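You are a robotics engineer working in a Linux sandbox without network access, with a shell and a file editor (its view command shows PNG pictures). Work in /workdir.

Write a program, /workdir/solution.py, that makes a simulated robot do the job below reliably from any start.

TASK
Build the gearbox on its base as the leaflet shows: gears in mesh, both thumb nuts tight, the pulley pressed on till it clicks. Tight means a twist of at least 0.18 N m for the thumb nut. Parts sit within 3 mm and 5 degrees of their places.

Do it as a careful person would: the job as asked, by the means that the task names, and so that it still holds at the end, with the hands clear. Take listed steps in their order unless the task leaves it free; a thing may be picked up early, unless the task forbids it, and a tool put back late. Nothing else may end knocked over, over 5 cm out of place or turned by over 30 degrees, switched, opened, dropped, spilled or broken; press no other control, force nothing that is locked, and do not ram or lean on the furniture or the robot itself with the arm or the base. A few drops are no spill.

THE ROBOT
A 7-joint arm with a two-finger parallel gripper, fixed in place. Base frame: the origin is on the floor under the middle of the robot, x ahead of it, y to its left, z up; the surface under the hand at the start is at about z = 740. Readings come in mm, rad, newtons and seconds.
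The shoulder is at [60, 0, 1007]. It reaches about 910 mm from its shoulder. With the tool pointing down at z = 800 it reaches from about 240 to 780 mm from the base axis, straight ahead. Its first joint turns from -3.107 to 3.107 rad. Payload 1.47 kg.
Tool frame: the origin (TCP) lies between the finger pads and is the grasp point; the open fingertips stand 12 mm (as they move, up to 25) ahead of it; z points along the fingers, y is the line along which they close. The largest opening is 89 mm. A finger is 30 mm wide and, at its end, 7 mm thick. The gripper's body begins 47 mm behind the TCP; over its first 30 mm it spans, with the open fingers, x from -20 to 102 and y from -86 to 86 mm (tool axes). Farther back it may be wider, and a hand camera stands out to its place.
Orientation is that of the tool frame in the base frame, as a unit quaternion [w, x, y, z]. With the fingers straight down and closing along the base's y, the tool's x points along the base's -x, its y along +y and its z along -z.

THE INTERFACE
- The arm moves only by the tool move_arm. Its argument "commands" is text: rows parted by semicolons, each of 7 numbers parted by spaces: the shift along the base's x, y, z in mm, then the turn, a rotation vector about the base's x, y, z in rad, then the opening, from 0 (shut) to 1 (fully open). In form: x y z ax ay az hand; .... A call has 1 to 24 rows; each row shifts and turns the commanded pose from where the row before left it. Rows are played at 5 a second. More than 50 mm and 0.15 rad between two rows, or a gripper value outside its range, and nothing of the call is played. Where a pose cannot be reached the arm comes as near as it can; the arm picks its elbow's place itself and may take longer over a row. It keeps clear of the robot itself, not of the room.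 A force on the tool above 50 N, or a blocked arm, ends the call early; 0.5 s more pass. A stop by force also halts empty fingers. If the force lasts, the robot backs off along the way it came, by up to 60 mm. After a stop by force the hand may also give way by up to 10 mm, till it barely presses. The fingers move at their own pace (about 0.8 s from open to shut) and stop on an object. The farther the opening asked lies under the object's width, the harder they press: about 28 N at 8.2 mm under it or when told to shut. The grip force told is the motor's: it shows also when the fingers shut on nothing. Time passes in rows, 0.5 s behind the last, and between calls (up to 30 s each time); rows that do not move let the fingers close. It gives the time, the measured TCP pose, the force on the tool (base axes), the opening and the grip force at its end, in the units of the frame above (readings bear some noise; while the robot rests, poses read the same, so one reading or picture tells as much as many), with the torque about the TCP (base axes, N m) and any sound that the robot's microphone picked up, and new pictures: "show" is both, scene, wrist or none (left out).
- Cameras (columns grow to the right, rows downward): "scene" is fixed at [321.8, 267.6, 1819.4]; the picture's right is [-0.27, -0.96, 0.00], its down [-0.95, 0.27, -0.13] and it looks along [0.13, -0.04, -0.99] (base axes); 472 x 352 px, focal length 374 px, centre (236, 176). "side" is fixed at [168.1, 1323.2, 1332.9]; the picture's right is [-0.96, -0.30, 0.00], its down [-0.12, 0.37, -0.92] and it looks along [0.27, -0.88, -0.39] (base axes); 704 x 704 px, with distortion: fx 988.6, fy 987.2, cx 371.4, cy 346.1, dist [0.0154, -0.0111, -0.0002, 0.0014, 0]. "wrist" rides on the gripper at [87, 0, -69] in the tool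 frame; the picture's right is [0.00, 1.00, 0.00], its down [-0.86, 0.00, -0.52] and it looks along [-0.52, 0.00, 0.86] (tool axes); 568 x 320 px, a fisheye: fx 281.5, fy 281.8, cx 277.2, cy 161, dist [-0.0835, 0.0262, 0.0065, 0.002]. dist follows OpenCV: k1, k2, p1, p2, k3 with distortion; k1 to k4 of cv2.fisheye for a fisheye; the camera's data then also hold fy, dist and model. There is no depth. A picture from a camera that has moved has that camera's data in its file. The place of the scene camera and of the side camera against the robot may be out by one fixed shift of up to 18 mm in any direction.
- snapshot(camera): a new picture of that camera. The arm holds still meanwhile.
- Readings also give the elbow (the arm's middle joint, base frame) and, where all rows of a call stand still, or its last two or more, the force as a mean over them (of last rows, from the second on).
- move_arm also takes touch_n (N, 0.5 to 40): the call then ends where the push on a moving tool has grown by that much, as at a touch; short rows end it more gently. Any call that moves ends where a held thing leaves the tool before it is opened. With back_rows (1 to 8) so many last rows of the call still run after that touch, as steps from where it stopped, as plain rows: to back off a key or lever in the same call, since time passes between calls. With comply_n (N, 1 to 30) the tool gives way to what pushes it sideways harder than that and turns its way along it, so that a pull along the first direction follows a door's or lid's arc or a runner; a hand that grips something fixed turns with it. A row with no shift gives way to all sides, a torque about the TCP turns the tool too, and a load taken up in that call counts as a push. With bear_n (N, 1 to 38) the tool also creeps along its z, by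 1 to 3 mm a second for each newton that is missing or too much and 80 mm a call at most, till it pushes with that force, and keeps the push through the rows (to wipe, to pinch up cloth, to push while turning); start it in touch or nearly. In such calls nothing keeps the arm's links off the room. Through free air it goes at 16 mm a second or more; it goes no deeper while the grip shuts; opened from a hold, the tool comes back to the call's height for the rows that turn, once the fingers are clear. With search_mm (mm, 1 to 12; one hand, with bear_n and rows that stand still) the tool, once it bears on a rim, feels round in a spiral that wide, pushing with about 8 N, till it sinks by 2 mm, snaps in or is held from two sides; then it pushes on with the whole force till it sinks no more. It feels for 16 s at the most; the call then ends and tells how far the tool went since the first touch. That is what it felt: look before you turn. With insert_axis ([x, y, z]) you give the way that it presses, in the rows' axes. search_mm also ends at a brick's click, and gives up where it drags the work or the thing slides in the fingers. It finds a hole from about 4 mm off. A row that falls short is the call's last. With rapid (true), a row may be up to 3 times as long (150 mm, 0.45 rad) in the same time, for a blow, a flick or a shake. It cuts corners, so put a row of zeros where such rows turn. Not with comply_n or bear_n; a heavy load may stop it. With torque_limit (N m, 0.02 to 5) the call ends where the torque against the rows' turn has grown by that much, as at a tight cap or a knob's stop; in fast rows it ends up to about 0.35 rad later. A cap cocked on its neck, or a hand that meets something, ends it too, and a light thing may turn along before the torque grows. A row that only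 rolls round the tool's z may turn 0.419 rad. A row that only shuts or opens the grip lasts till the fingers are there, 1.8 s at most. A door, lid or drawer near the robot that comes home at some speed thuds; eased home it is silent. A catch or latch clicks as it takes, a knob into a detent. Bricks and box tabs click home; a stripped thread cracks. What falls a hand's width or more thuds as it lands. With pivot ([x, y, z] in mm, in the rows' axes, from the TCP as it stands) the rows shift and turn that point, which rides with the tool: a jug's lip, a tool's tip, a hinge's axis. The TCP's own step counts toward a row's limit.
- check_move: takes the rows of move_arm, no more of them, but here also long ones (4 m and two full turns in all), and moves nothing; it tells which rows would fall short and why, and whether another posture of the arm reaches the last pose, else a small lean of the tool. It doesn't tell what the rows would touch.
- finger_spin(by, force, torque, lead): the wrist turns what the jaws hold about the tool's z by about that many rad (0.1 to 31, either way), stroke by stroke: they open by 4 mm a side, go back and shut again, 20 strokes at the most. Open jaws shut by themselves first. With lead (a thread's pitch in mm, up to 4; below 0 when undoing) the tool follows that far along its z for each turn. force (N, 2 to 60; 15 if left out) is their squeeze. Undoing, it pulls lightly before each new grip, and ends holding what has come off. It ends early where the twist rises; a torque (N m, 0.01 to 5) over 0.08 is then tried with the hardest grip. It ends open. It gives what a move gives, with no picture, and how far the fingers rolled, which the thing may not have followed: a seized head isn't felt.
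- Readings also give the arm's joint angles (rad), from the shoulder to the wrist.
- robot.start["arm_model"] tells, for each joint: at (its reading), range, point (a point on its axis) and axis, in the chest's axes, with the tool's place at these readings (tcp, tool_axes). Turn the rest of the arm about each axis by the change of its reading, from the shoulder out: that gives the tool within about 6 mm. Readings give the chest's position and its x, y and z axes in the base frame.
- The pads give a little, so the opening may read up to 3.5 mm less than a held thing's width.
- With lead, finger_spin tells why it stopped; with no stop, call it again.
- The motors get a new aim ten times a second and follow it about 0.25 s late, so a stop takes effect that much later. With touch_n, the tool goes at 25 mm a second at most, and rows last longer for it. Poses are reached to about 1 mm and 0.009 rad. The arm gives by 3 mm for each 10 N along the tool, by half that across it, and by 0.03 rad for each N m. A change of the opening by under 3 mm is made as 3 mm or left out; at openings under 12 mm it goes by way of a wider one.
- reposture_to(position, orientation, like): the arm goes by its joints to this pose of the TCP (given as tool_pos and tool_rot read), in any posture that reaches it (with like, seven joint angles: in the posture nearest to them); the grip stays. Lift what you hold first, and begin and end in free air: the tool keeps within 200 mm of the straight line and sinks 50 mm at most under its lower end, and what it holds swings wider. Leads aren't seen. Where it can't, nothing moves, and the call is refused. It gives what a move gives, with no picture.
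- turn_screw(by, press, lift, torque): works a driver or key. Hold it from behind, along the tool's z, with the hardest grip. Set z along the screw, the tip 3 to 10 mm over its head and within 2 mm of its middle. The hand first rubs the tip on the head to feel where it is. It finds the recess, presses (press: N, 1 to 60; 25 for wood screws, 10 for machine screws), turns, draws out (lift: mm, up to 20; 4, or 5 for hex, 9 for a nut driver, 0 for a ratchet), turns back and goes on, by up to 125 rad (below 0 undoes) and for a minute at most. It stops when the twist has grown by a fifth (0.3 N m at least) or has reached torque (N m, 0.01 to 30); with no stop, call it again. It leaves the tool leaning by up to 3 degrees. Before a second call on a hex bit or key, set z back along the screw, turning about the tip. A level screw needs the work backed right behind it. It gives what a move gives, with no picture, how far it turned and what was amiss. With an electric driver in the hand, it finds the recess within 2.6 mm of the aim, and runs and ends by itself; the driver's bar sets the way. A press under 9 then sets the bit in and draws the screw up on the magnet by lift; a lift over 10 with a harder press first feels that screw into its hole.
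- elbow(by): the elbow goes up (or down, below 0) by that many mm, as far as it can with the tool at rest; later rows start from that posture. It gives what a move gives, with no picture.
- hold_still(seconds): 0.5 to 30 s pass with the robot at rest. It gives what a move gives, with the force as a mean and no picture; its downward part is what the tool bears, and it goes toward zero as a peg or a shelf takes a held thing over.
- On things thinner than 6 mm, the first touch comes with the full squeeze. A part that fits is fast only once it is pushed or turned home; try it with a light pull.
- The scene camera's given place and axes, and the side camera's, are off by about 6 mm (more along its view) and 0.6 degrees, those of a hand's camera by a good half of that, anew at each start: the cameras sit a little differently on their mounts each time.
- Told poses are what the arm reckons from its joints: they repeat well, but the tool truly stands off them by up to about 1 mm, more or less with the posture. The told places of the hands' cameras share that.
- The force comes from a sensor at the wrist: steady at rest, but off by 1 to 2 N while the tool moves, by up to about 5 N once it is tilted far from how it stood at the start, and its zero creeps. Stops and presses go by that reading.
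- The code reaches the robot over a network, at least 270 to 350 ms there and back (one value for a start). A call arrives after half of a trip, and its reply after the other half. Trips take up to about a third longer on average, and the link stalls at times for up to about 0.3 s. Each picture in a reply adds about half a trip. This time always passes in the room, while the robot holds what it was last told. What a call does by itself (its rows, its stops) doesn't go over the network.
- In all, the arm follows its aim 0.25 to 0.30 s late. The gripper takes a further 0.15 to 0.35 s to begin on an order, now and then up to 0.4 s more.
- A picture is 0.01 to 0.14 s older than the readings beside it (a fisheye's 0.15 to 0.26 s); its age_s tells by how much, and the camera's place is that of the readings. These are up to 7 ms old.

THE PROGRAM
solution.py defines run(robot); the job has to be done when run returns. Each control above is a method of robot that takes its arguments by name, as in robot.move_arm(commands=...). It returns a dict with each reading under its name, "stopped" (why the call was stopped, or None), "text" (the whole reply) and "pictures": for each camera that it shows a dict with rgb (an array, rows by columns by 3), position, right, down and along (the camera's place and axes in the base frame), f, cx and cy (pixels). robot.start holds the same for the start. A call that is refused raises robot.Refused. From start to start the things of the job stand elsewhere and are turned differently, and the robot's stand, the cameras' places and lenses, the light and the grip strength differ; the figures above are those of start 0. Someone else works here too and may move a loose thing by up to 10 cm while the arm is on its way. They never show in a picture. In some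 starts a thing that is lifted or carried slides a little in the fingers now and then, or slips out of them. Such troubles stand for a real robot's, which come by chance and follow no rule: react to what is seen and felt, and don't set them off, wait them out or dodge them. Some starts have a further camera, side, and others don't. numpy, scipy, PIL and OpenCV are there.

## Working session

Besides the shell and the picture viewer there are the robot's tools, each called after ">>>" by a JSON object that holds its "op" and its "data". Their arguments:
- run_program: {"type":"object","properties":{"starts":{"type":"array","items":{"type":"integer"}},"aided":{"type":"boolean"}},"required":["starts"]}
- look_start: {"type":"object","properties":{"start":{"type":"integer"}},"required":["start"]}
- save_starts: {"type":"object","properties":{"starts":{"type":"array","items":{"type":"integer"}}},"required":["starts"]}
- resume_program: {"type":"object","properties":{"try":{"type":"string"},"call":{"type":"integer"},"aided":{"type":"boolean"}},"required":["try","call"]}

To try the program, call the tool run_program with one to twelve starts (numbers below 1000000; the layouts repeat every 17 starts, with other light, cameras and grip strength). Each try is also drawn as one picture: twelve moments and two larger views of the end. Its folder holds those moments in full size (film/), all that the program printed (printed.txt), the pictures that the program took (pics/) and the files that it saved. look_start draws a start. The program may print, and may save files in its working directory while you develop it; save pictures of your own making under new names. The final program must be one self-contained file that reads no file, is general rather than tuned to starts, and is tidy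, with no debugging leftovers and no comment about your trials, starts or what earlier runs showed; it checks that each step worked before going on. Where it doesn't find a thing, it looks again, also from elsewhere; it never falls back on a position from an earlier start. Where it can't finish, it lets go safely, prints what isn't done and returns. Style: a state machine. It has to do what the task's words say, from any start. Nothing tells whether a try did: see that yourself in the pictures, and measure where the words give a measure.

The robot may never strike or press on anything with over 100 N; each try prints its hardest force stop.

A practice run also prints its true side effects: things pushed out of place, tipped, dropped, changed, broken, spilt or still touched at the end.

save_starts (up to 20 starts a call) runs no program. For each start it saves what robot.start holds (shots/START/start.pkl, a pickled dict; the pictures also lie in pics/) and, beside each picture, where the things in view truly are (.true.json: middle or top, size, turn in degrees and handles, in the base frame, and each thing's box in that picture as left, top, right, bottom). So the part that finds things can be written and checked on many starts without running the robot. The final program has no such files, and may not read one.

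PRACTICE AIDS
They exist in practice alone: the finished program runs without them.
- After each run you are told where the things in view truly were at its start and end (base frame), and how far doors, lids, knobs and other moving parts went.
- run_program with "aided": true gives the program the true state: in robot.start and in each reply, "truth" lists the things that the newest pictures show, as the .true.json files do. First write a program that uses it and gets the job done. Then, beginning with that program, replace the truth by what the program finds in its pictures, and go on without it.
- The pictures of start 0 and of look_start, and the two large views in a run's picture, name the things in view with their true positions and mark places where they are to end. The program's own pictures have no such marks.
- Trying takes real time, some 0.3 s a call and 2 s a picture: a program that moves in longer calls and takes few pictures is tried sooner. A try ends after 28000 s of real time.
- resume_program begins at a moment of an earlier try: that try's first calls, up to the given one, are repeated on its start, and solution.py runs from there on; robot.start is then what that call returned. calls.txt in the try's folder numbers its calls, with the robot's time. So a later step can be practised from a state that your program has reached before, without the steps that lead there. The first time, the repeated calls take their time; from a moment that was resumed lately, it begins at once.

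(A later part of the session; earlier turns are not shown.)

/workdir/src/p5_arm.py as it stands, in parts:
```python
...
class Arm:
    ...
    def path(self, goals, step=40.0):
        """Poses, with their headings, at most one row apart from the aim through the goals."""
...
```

View /workdir/view/ends_034_0.png

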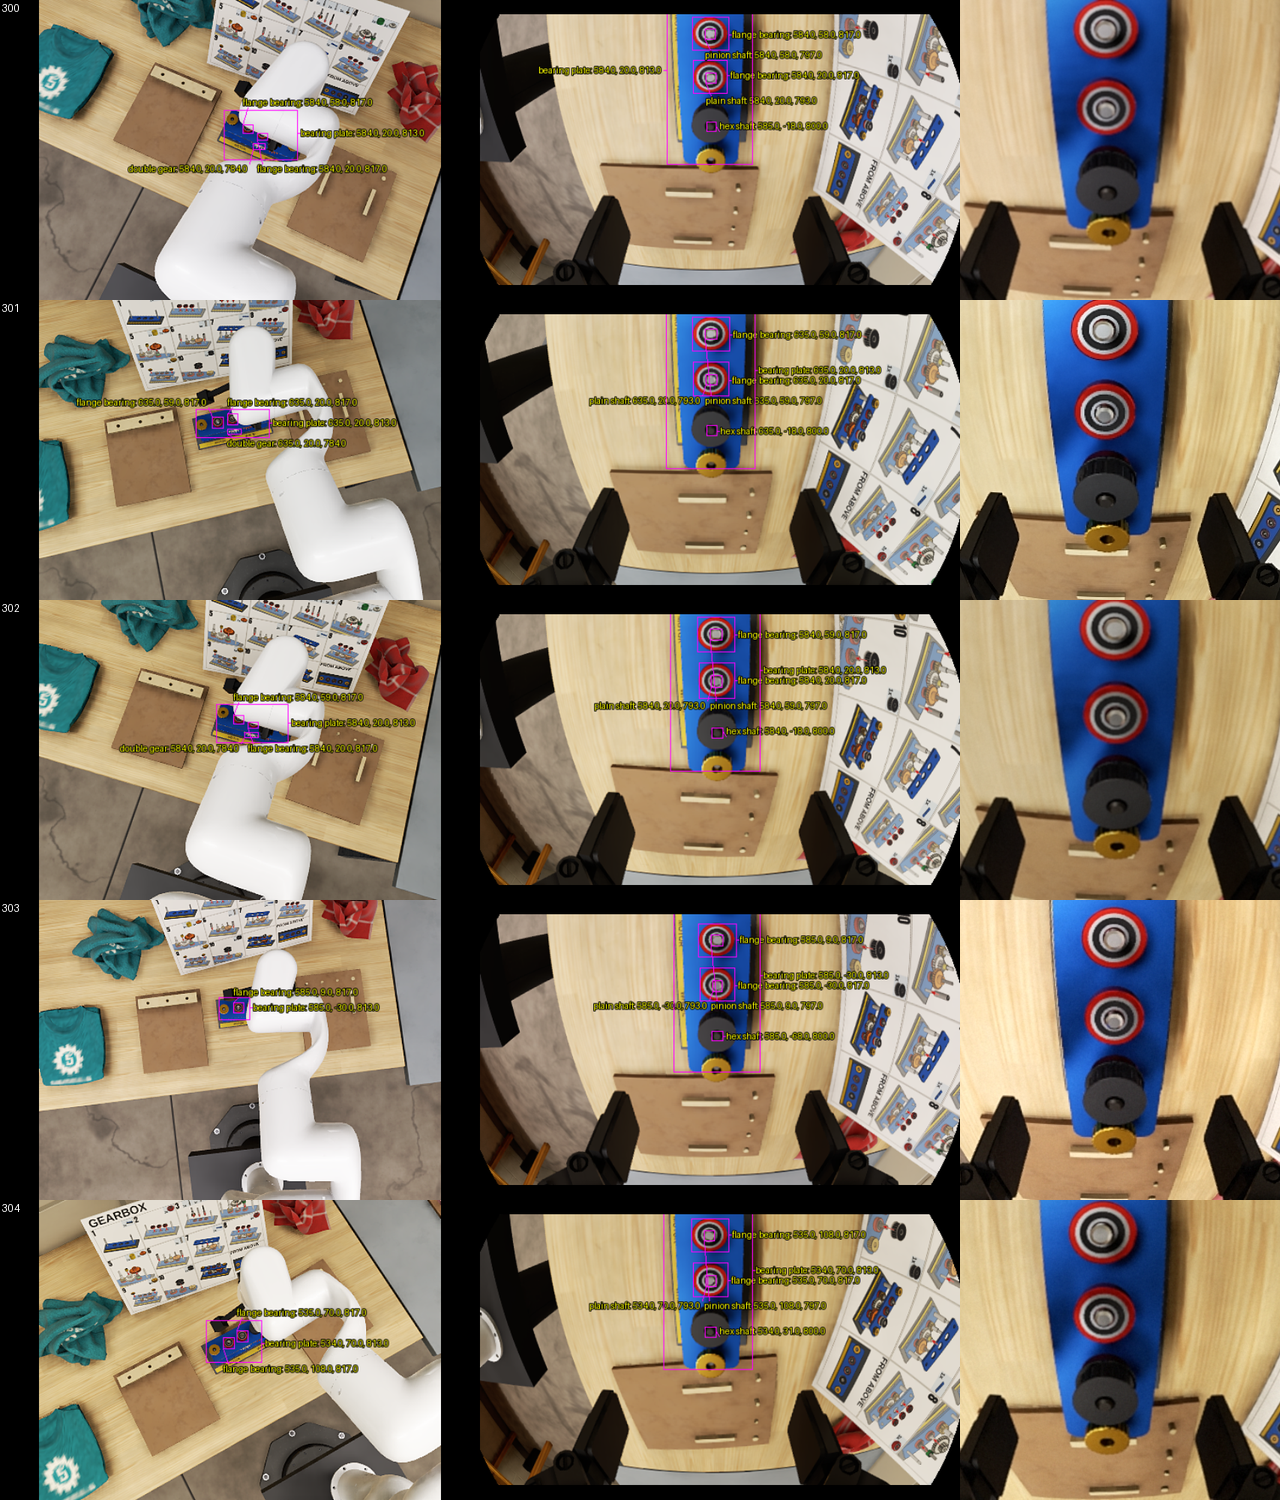

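View /workdir/view/ends_034_1.png

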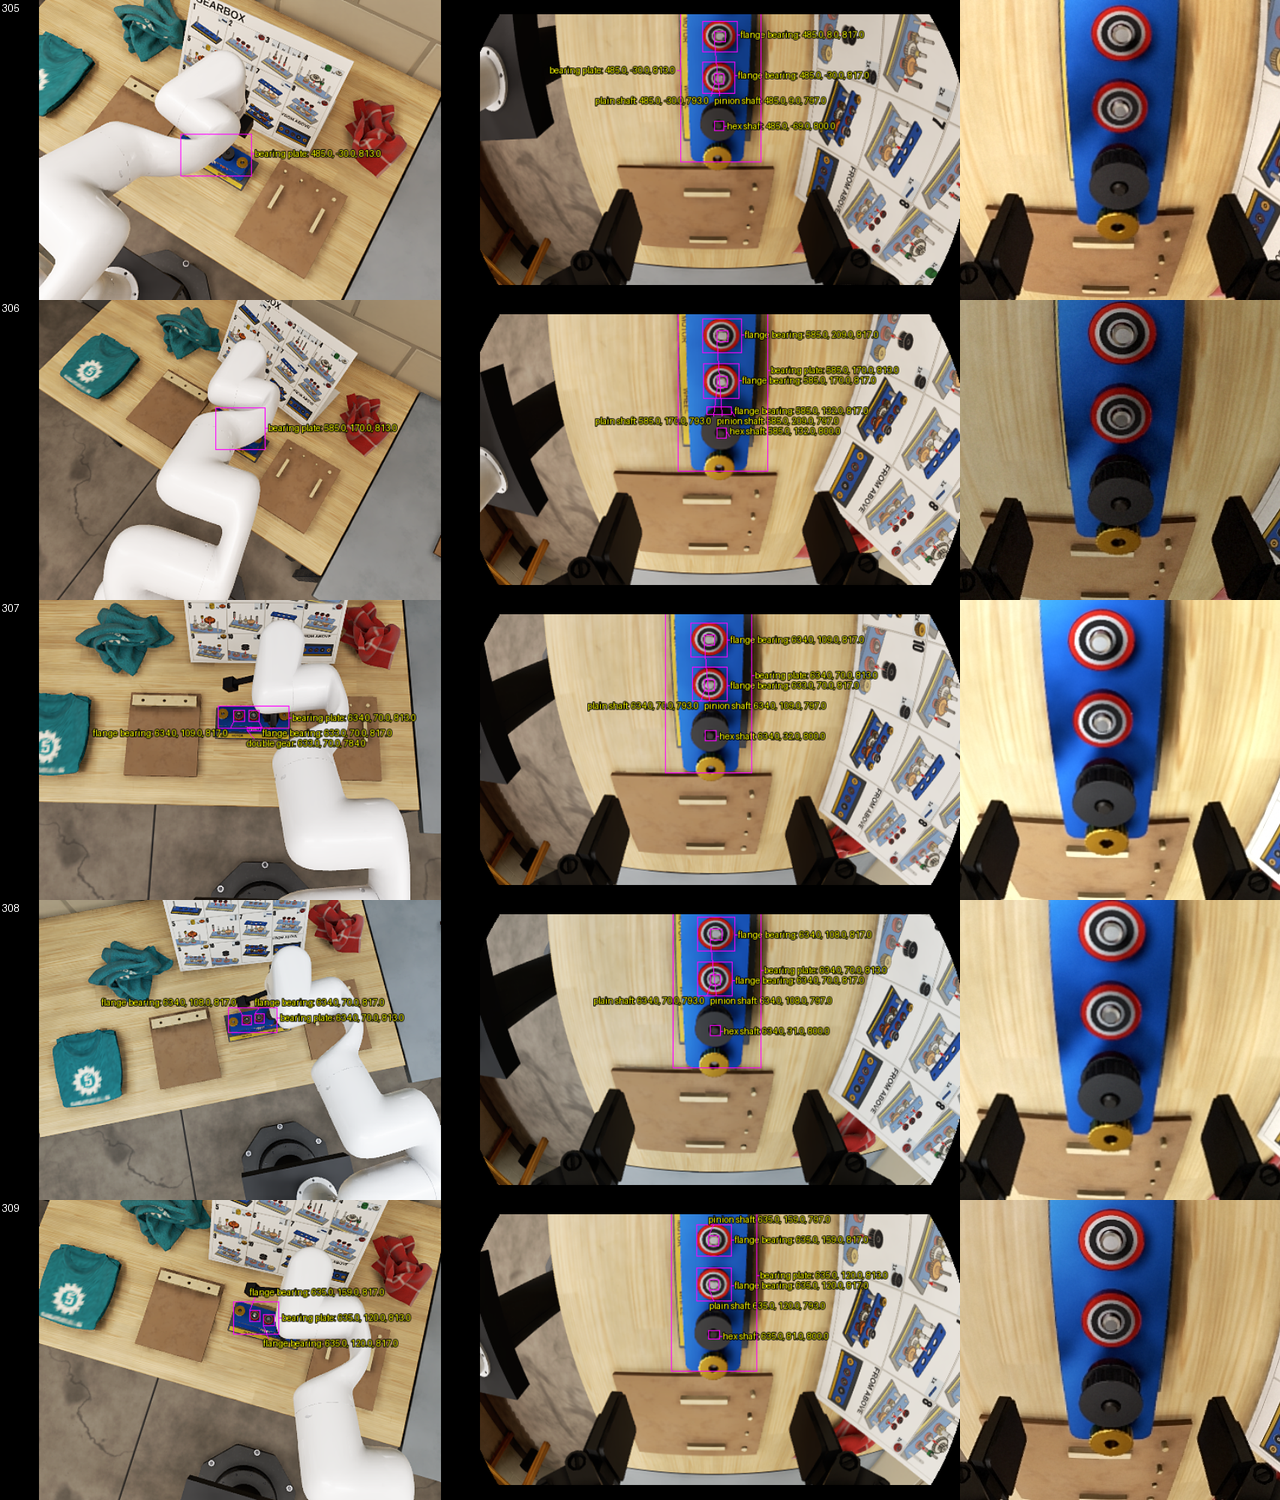

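```bash
cd /workdir && for s in 300 301 302 303 304 305 306 307 308 309; do echo $s pics $(ls runs/034_start$s/pics/*_wrist.png | wc -l) spins $(grep -c finger_spin runs/034_start$s/calls.txt) $(awk '{print $4}' runs/034_start$s/calls.txt | sort | uniq -c | tr '\n' ' '); done; cat runs/034_start305/pics/$(ls runs/034_start305/pics | grep json | tail -1); head -3 runs/034_start305/calls.txt; grep -v "s move_arm$" runs/034_start305/calls.txt; cat src/p5_arm.py; cat dev/trace.py dev/spy.py dev/drops.py
```

```text
300 pics 143 spins 8 6 elbow 8 finger_spin 361 move_arm 2 reposture_to
301 pics 145 spins 9 1 elbow 9 finger_spin 379 move_arm
302 pics 160 spins 8 4 elbow 8 finger_spin 375 move_arm
303 pics 128 spins 9 3 elbow 9 finger_spin 324 move_arm
304 pics 140 spins 8 4 elbow 8 finger_spin 332 move_arm 1 reposture_to
305 pics 158 spins 9 5 elbow 9 finger_spin 420 move_arm 1 reposture_to
306 pics 153 spins 8 2 elbow 8 finger_spin 364 move_arm
307 pics 129 spins 9 4 elbow 9 finger_spin 331 move_arm
308 pics 129 spins 8 8 elbow 8 finger_spin 336 move_arm 2 reposture_to
309 pics 142 spins 8 2 elbow 8 finger_spin 336 move_arm
{"position": [486.8, 18.4, 944.0], "right": [1.0, -0.0014, -0.0041], "down": [0.0008, -0.8572, 0.515], "along": [-0.0043, -0.515, -0.8572], "f": 281.5, "cx": 277.2, "cy": 161.0, "fy": 281.8, "dist": [-0.0835, 0.0262, 0.0065, 0.002], "model": "fisheye", "age_s": 0.192}1 5.5 s move_arm
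2 6.8 s move_arm
3 8.0 s elbow
3 8.0 s elbow
59 211.3 s elbow
60 217.0 s reposture_to
61 218.6 s elbow
76 264.8 s elbow
272 864.9 s elbow
286 944.3 s finger_spin
290 996.8 s finger_spin
294 1049.2 s finger_spin
298 1076.1 s finger_spin
379 1298.6 s finger_spin
383 1350.5 s finger_spin
387 1402.8 s finger_spin
391 1479.2 s finger_spin
394 1502.4 s finger_spin


# ---------------------------------------------------------------- moving the arm

SHOULDER = vec(60, 0, 1007)
UPPER_ARM, FOREARM, FOREARM_KINK = 297.7, 351.2, 12.75 * DEG
WRIST_OFFSET, TOOL_LENGTH = 76.0, 247.0


class Dropped(Exception):
    """The part has left the fingers."""


class Bumped(Exception):
    """The arm was stopped where the way should have been free."""


def azimuth(point):
    return bearing_of(point - SHOULDER)


def heading_of(pose):
    """The tool's heading, counted so that the last joint stays away from its ends."""
    outward = azimuth(pose.p)
    return outward + wrap(bearing_of(swing(pose.axis, -UP) @ pose.R[:, 0]) - outward)


def wrist_posture(p, R):
    """For tool poses and a raised elbow: the wrist's place from the shoulder and its three angles."""
    x, y, z = np.moveaxis(R, -1, 0)
    flange = p - TOOL_LENGTH * z - SHOULDER
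    forearm = unit(flange * (1, 1, 0))
    for _ in range(6):
        offset = unit(forearm - z * dot(forearm, z)[..., None])
        wrist = flange - WRIST_OFFSET * offset
        span, outward = norm(wrist)[..., None], unit(wrist * (1, 1, 0))
        fold = np.arccos(np.clip((FOREARM ** 2 + span ** 2 - UPPER_ARM ** 2) / (2 * FOREARM * span), -1, 1))
        slope = np.arcsin(wrist[..., 2:] / span) - fold - FOREARM_KINK
        forearm = np.cos(slope) * outward + np.sin(slope) * UP
    side = np.cross(UP, outward)
    return (wrist, np.arctan2(dot(z, side), dot(z, np.cross(side, forearm))), np.arccos(np.clip(dot(forearm, z), -1, 1)),
            np.arctan2(-dot(offset, y), dot(offset, x)))


def strain(p, R):
    """How awkward tool poses are: 0 when easy, infinite when out of reach or near a flip of the wrist."""
    wrist, twist, bend, roll = wrist_posture(p, R)
    excess = np.maximum([(norm(wrist) - 605) / 27, (280 - norm(wrist)) / 55, (abs(twist) / DEG - 50) / 35,
                         (42 - bend / DEG) / 18, (abs(roll) / DEG - 110) / 44], 0)
    return np.where(excess.max(0) < 1, vec(1, 1, 1, 1, 1.6) @ excess ** 2, math.inf)


class Arm:
    """Turns goal poses into rows, and keeps track of the pose that the motors were last told."""

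    def __init__(self, robot):
        self.robot, self.mount = robot, NOMINAL_MOUNT
        self.load_width, self.sounds, self.height_error = None, [], 0.0
        self.adopt(robot.start)

    def note(self, reply):
        self.reply = reply
        self.pose = Frame(reply["tool_pos"] - UP * self.height_error, Rotation.from_quat(np.roll(reply["tool_rot"], -1)).as_matrix())
        self.opening = float(reply["opening"])
        self.force, self.twist = vec(*reply["contact_force"]), reply["torque"][2]
        self.sounds += [reply["heard"]] if reply.get("heard") else []

    def adopt(self, reply):
        """Takes over from wherever one of the robot's own motions has left the arm."""
        self.note(reply)
        self.aim, self.grip, self.heading = self.pose, self.opening, azimuth(self.pose.p) - reply["joint angles"][6]
        self.resync()

    def view(self):
        reply = self.reply if self.reply.get("pictures") else self.robot.snapshot(camera="wrist")
        picture = reply["pictures"]["wrist"]
        axes = Rotation.from_matrix(np.column_stack([picture[k] for k in ("right", "down", "along")])).as_matrix()
        return View(picture, Frame(self.pose.p, axes @ NOMINAL_MOUNT.R.T), self.opening, self.mount)

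    def path(self, goals, step=40.0):
        """Poses, with their headings, at most one row apart from the aim through the goals."""
        poses = [(self.aim, self.heading)]
        for goal in goals:
            start, heading = poses[-1]
            a = np.r_[start.p, rotvec(swing(-UP, start.axis)), heading]
            b = np.r_[goal.p, rotvec(swing(-UP, goal.axis)), heading_of(goal)]
            count = max(1, math.ceil(norm((b - a)[:3]) / step), math.ceil((norm((b - a)[3:6]) + abs(b - a)[6]) / 0.14))
            for x in np.linspace(a, b, count + 1)[1:]:
                poses.append((Frame(x[:3], rot(x[3:6]) @ tool_axes(x[6])), x[6]))
        return poses

    def rows(self, poses):
        grip = float(np.clip(self.grip / FULL_OPENING, 0, 1))
        return "; ".join(" ".join(f"{v:.5f}" for v in (*(b.p - a.p), *rotvec(b.R @ a.R.T), grip))
                         for (a, _), (b, _) in zip(poses, poses[1:]))

    def move(self, *goals, grip=None, step=40.0, rest=0, look=False, **options):
        """Goes through the goals; with a force option, tells whether it got to the end without a stop."""
        self.grip = self.grip if grip is None else grip
        poses = self.path(goals, step)
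        poses += poses[-1:] * max(rest, 2 * look, not goals)
        for first in range(0, len(poses) - 1, 24):
            leg = poses[first:first + 25]
            show = "wrist" if look and first + 25 >= len(poses) else "none"
            self.note(self.robot.move_arm(commands=self.rows(leg), show=show, **options))
            self.aim, self.heading = leg[-1]
            shortfall = norm(self.pose.p - self.aim.p)
            stopped = self.reply["stopped"] or shortfall > 20
            if stopped or norm(self.force) < 4:
                self.resync(1.0 if stopped or shortfall > 2 else 0.3)
            if self.load_width and self.opening < self.load_width - 3:
                raise Dropped
            if "left the tool" in str(stopped) and not self.load_width and len(goals) <= 1:
                return self.move(*goals, step=step, rest=rest, look=look, **options)
            if stopped and not options:
                raise Bumped
            if stopped:
                return False
        return True

    def resync(self, gain=1.0):
        self.aim = self.aim.moved(gain * (self.pose.p - self.aim.p), gain * rotvec(self.pose.R @ self.aim.R.T))
        self.heading += wrap(heading_of(self.aim) - self.heading)

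    def is_twisted(self, leeway=0.0):
        joints = self.reply["joint angles"]
        return abs(joints[2]) > 0.7 + leeway or abs(joints[4]) > 1.6 + leeway or joints[5] < 0

    def easy_turn(self):
        """The sense, 1 or -1, in which turning the tool takes the twist out of the shoulder."""
        return 1 if self.reply["joint angles"][2] > 0 else -1

    def straighten(self):
        """Brings the elbow up and the wrist to its plain posture; the tool has to be high in free air."""
        with contextlib.suppress(self.robot.Refused):
            self.adopt(self.robot.elbow(by=300))
            if self.is_twisted():
                wrist, *angles = wrist_posture(self.pose.p, self.pose.R)
                like = [azimuth(wrist + SHOULDER), 0.0, 0.0, 1.5, *map(float, angles)]
                self.adopt(self.robot.reposture_to(position=list(self.reply["tool_pos"]), orientation=list(self.reply["tool_rot"]), like=like))
                self.adopt(self.robot.elbow(by=300))


import time as _time, os as _os, traceback as _tb
np.set_printoptions(precision=1, suppress=True, linewidth=250)
_out = open("trace.txt", "w", buffering=1)


def _truth(b, kind, near):
    T = [t for t in b.arm.reply.get("truth") or [] if t["name"] == kind.name]
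    t = min(T, key=lambda t: norm(vec(*t["centre"]) - near)) if T else None
    return f" |true {vec(*t['centre']) - near} T{t['tilt']}" if t and norm(vec(*t["centre"]) - near) < 40 else ""


def _detail(b, name, before):
    a = b.arm
    if name == "calibrate" and b.bench:
        return f"base {b.bench.base.p + UP * a.height_error} mount {a.mount.p - NOMINAL_MOUNT.p} J{vec(*a.reply['joint angles'])}"
    if name in ("survey", "search"):
        miss = b.bench.missing(b.kinds_due)
        return f"missing {[k.name for k in miss]} " + " ".join(f"{p.kind.name[:9]}:{p.score:.2f}" + (f"T{p.pose.tilt / DEG:.0f}" if p.pose.tilt > .03 else "") for p in b.bench.loose if p.score < .55 or p.pose.tilt > .03)
    if name in ("choose", "measure") and b.plan:
        p = b.plan
        s = f"{p.part.kind.name} {p.part.centre - b.bench.base.p} T{p.part.pose.tilt / DEG:.0f} s{p.part.score:.2f}"
        if name == "choose":
            return s + f" J3 {a.reply['joint angles'][2]:.1f}"
        return s + f" c{p.cost:.1f} w{p.grip.width} sl{180 - p.grip.held.tilt / DEG:.0f} h{heading_of(p.pick.tool) / DEG:.0f} t{180 - p.pick.tool.tilt / DEG:.0f} o{p.pick.opening} {p.place.goal.final}" + _truth(b, p.part.kind, p.part.centre)
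    if name == "approach":
        return f"shift {b.plan.pick.tool.p - before['pick']} " + " ".join(f"{p.score:.2f}/T{p.pose.tilt / DEG:.0f}/z{p.pose.p[2]:.1f}" for p in FITS[-2:])
    if name == "review":
        return f"dbase {b.bench.base.p - before['base']}/{BASEFITS[-1]:.2f} " + " ".join(f"{p.kind.name[:6]}:{p.score:.2f}" for p in FITS)
    if name == "grasp":
        return f"opening {a.opening} F{a.force}"
    if name == "align" and b.grip:
        h, m = before["held"], b.kind.middle
        return (f"dheld {b.grip.held.out(m) - h.out(m)} dbase {b.bench.base.p - before['base']}/{BASEFITS[-1]:.2f} turn {b.turn / DEG:.1f} "
                + " ".join(f"{a.pose.into(p.centre) - h.out(m)}{math.asin(np.cross(h.axis, p.pose.axis @ a.pose.R)[1]) / DEG:.0f}/{p.score:.2f}" for p in FITS[:2])
                + _truth(b, b.kind, (a.pose @ b.grip.held).out(m)))
    if name in ("insert", "hop", "mesh") and b.grip:
        return f"h {b.height():.1f}/{b.step.seat + b.place.drop:.1f} F{a.force - b.tare} off{b.offset} turn {b.turn / DEG:.1f} stops {sum(bool(r['stopped']) for r in LOG[before['n']:])}"
    if name in ("verify", "inspect"):
        p = best_of(FITS)
        return f"z {b.bench.base.into(p.pose.p)[2] - b.step.seat:.1f} s{p.score:.2f} views {sum(bool(r['pictures']) for r in LOG[before['n']:])}" + _truth(b, b.step.kind, b.bench.base.out((0, b.step.y, b.step.seat + b.step.kind.middle[2])))
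    if name == "spin":
        return " ".join(f"{r['fingers rolled']}:{r['tool_pos'][2]}:{(r['stopped'] or '')[:40]}" for r in LOG[before["n"]:] if r["call"] == "finger_spin")
    if name == "recover":
        return f"last {b.last_seen - b.bench.base.p if b.last_seen is not None else None}"
    if name == "tighten":
        return " ".join(str(r["torque"][2]) for r in LOG[before["n"]:][-30:])
    if name == "press":
        return " ".join(f"{r['kw'].get('bear_n')}:{r['tool_pos'][2]}:{r.get('heard')}" for r in LOG[before["n"]:])
    return ""


FITS = []
BASEFITS = []
_fit_pose = fit_pose


def fit_pose(shape, *a, **k):
    r = _fit_pose(shape, *a, **k)
    if isinstance(shape, Gearbox):
        BASEFITS.append(r[1])
    return r


def _probe(b):
    arm = b.arm
    for step in STEPS[-3:-1]:
        b.todo = [step]
        b.robot.tag = "probe"
        b.terrain = b.bench.terrain()
        b.travel(b.over_seat(90, 28), grip=38)
        arm.move(b.over_seat(63.5, 28), rest=2)
        zero = arm.twist
        arm.move(grip=0)
        T = []
        for i in range(9):
            arm.move(arm.aim.moved(turn=UP * 6 * DEG))
            T.append(round(arm.twist - zero, 3))
        print("PROBE", T, file=_out)
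        arm.move(grip=38)
        b.back_off()


_fit_part = fit_part


def fit_part(*a, **k):
    FITS.append(_fit_part(*a, **k))
    return FITS[-1]


def _wrap(name):
    f = getattr(Builder, name)

    def g(b):
        b.robot.tag = f"{len(STEPS) - len(b.todo)} {name}"
        FITS.clear()
        if (len(LOG) > 1000 or _os.path.exists("/workdir/STOP") or _os.path.exists("STOP")) and name != "finish":
            print("ABORT", file=_out)
            return State.FINISH
        before = dict(n=len(LOG), pick=b.plan and b.plan.pick.tool.p, held=b.grip and b.grip.held, base=b.bench and b.bench.base.p)
        head, t = f"{b.arm.reply['time']:5.0f} #{len(LOG):<4} {b.robot.tag:12}", _time.process_time()
        SNAP.append(dict(n=len(LOG), name=name, step=len(STEPS) - len(b.todo), mount=(b.arm.mount.p, b.arm.mount.R), wood=b.wood,
                         base=b.bench and (b.bench.base.p, b.bench.base.R), held=b.grip and (b.grip.held.p, b.grip.held.R),
                         part=b.plan and (b.kind.name, b.plan.part.pose.p, b.plan.part.pose.R),
                         loose=b.bench and [(p.kind.name, p.pose.p, p.pose.R) for p in b.bench.loose]))
        try:
            r = f(b)
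        except Exception as e:
            print(head, "EXC", repr(e), b.arm.reply["stopped"], b.arm.force, b.arm.opening, file=_out)
            raise
        odd = {str(x.get("heard")) for x in LOG[before["n"]:] if x.get("heard")} | {x["stopped"][:90] for x in LOG[before["n"]:] if x.get("stopped") and "as was asked" not in x["stopped"] and "twist" not in x["stopped"]}
        t = _time.process_time() - t
        try:
            d = _detail(b, name, before)
        except Exception as e:
            d = repr(e)
        print(head, "->" + r.name[:6], d, odd or "", f"cpu{t:.0f}" if t > 3 else "", file=_out)
        return r
    setattr(Builder, name, g)


SNAP = []
for _s in State:
    if _s is not State.END:
        _wrap(_s.name.lower())


def main(robot):
    import pickle
    try:
        b = Builder(robot)
        b.run()
        print("END", len(LOG), "calls", b.flaws, len(b.todo), "left", file=_out)
        if not b.todo and _os.path.exists("/workdir/PROBE"):
            _probe(b)
    except Exception:
        _tb.print_exc(file=_out)
        raise
    finally:
        pickle.dump(SNAP, open("snap.pkl", "wb"))
        for r in LOG[SNAP[1]["n"]:]:
            r["tool_pos"] = list(r["tool_pos"] - UP * b.arm.height_error)


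LOG = []


class Spy:
    def __init__(self, robot):
        self._r, self.start, self.Refused = robot, robot.start, robot.Refused
        self.tag = ""

    def __getattr__(self, name):
        def call(**kw):
            r = getattr(self._r, name)(**kw)
            LOG.append(dict(r, call=name, kw=kw, tag=self.tag))
            return r
        return call


_run = main if "main" in globals() else run


def run(robot):
    import pickle
    try:
        _run(Spy(robot))
    finally:
        for r in LOG:
            for p in (r.get("pictures") or {}).values():
                p["png"] = cv2.imencode(".png", np.asarray(p.pop("rgb")))[1]
        pickle.dump(LOG, open("log.pkl", "wb"))


import random as _random
_carry, _dropped, _rng = Builder.carry, set(), _random.Random()
DROP_SHARE, DROP_STEPS = 0.6, range(19)


def _drop_carry(b):
    n = len(STEPS) - len(b.todo)
    if not _dropped:
        _rng.seed(repr(b.bench.base.p))
    if n not in _dropped and n in DROP_STEPS and (_rng.random() < DROP_SHARE or len(DROP_STEPS) < 5):
        def move_arm(commands, **kw):
            del b.robot.move_arm
            rows = [r.split() for r in commands.split(";")]
            rows += [["0"] * 7] * 2
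            k = _rng.randrange(0, len(rows) - 2)
            for r in rows[k:]:
                r[6] = f"{(b.arm.opening + 3.5) / 88.8:.3f}"
            b.robot.move_arm(commands="; ".join(" ".join(r) for r in rows[:min(24, k + 3)]))
            return dict(b.robot.move_arm(commands="0 0 0 0 0 0 0"), stopped="INJECTED: the held thing left the tool")
        b.robot.move_arm = move_arm
    _dropped.add(n)
    return _carry(b)


Builder.carry = _drop_carry
Builder.spin = lambda b: State.ADVANCE
```

```bash
cd /workdir && cat > dev/sheet.py <<'E'
import sys,glob,os
from PIL import Image, ImageDraw
run,s,a,b=sys.argv[1],sys.argv[2],int(sys.argv[3]),int(sys.argv[4])
fs=[f for f in sorted(glob.glob(f'runs/{run}_start{s}/pics/*_wrist.png')) if a<=int(os.path.basename(f).split('_')[0])<=b]
cols=4; W,H=355,200
out=Image.new('RGB',(W*cols,H*((len(fs)+cols-1)//cols)))
for i,f in enumerate(fs):
    out.paste(Image.open(f).convert('RGB').resize((W,H),Image.LANCZOS),(W*(i%cols),H*(i//cols)))
    ImageDraw.Draw(out).text((W*(i%cols)+2,H*(i//cols)+2),os.path.basename(f)[:3],fill='cyan')
out.save('view/a.png'); print(len(fs))
E
python3 dev/sheet.py 034 305 335 470
```

```text
27
```

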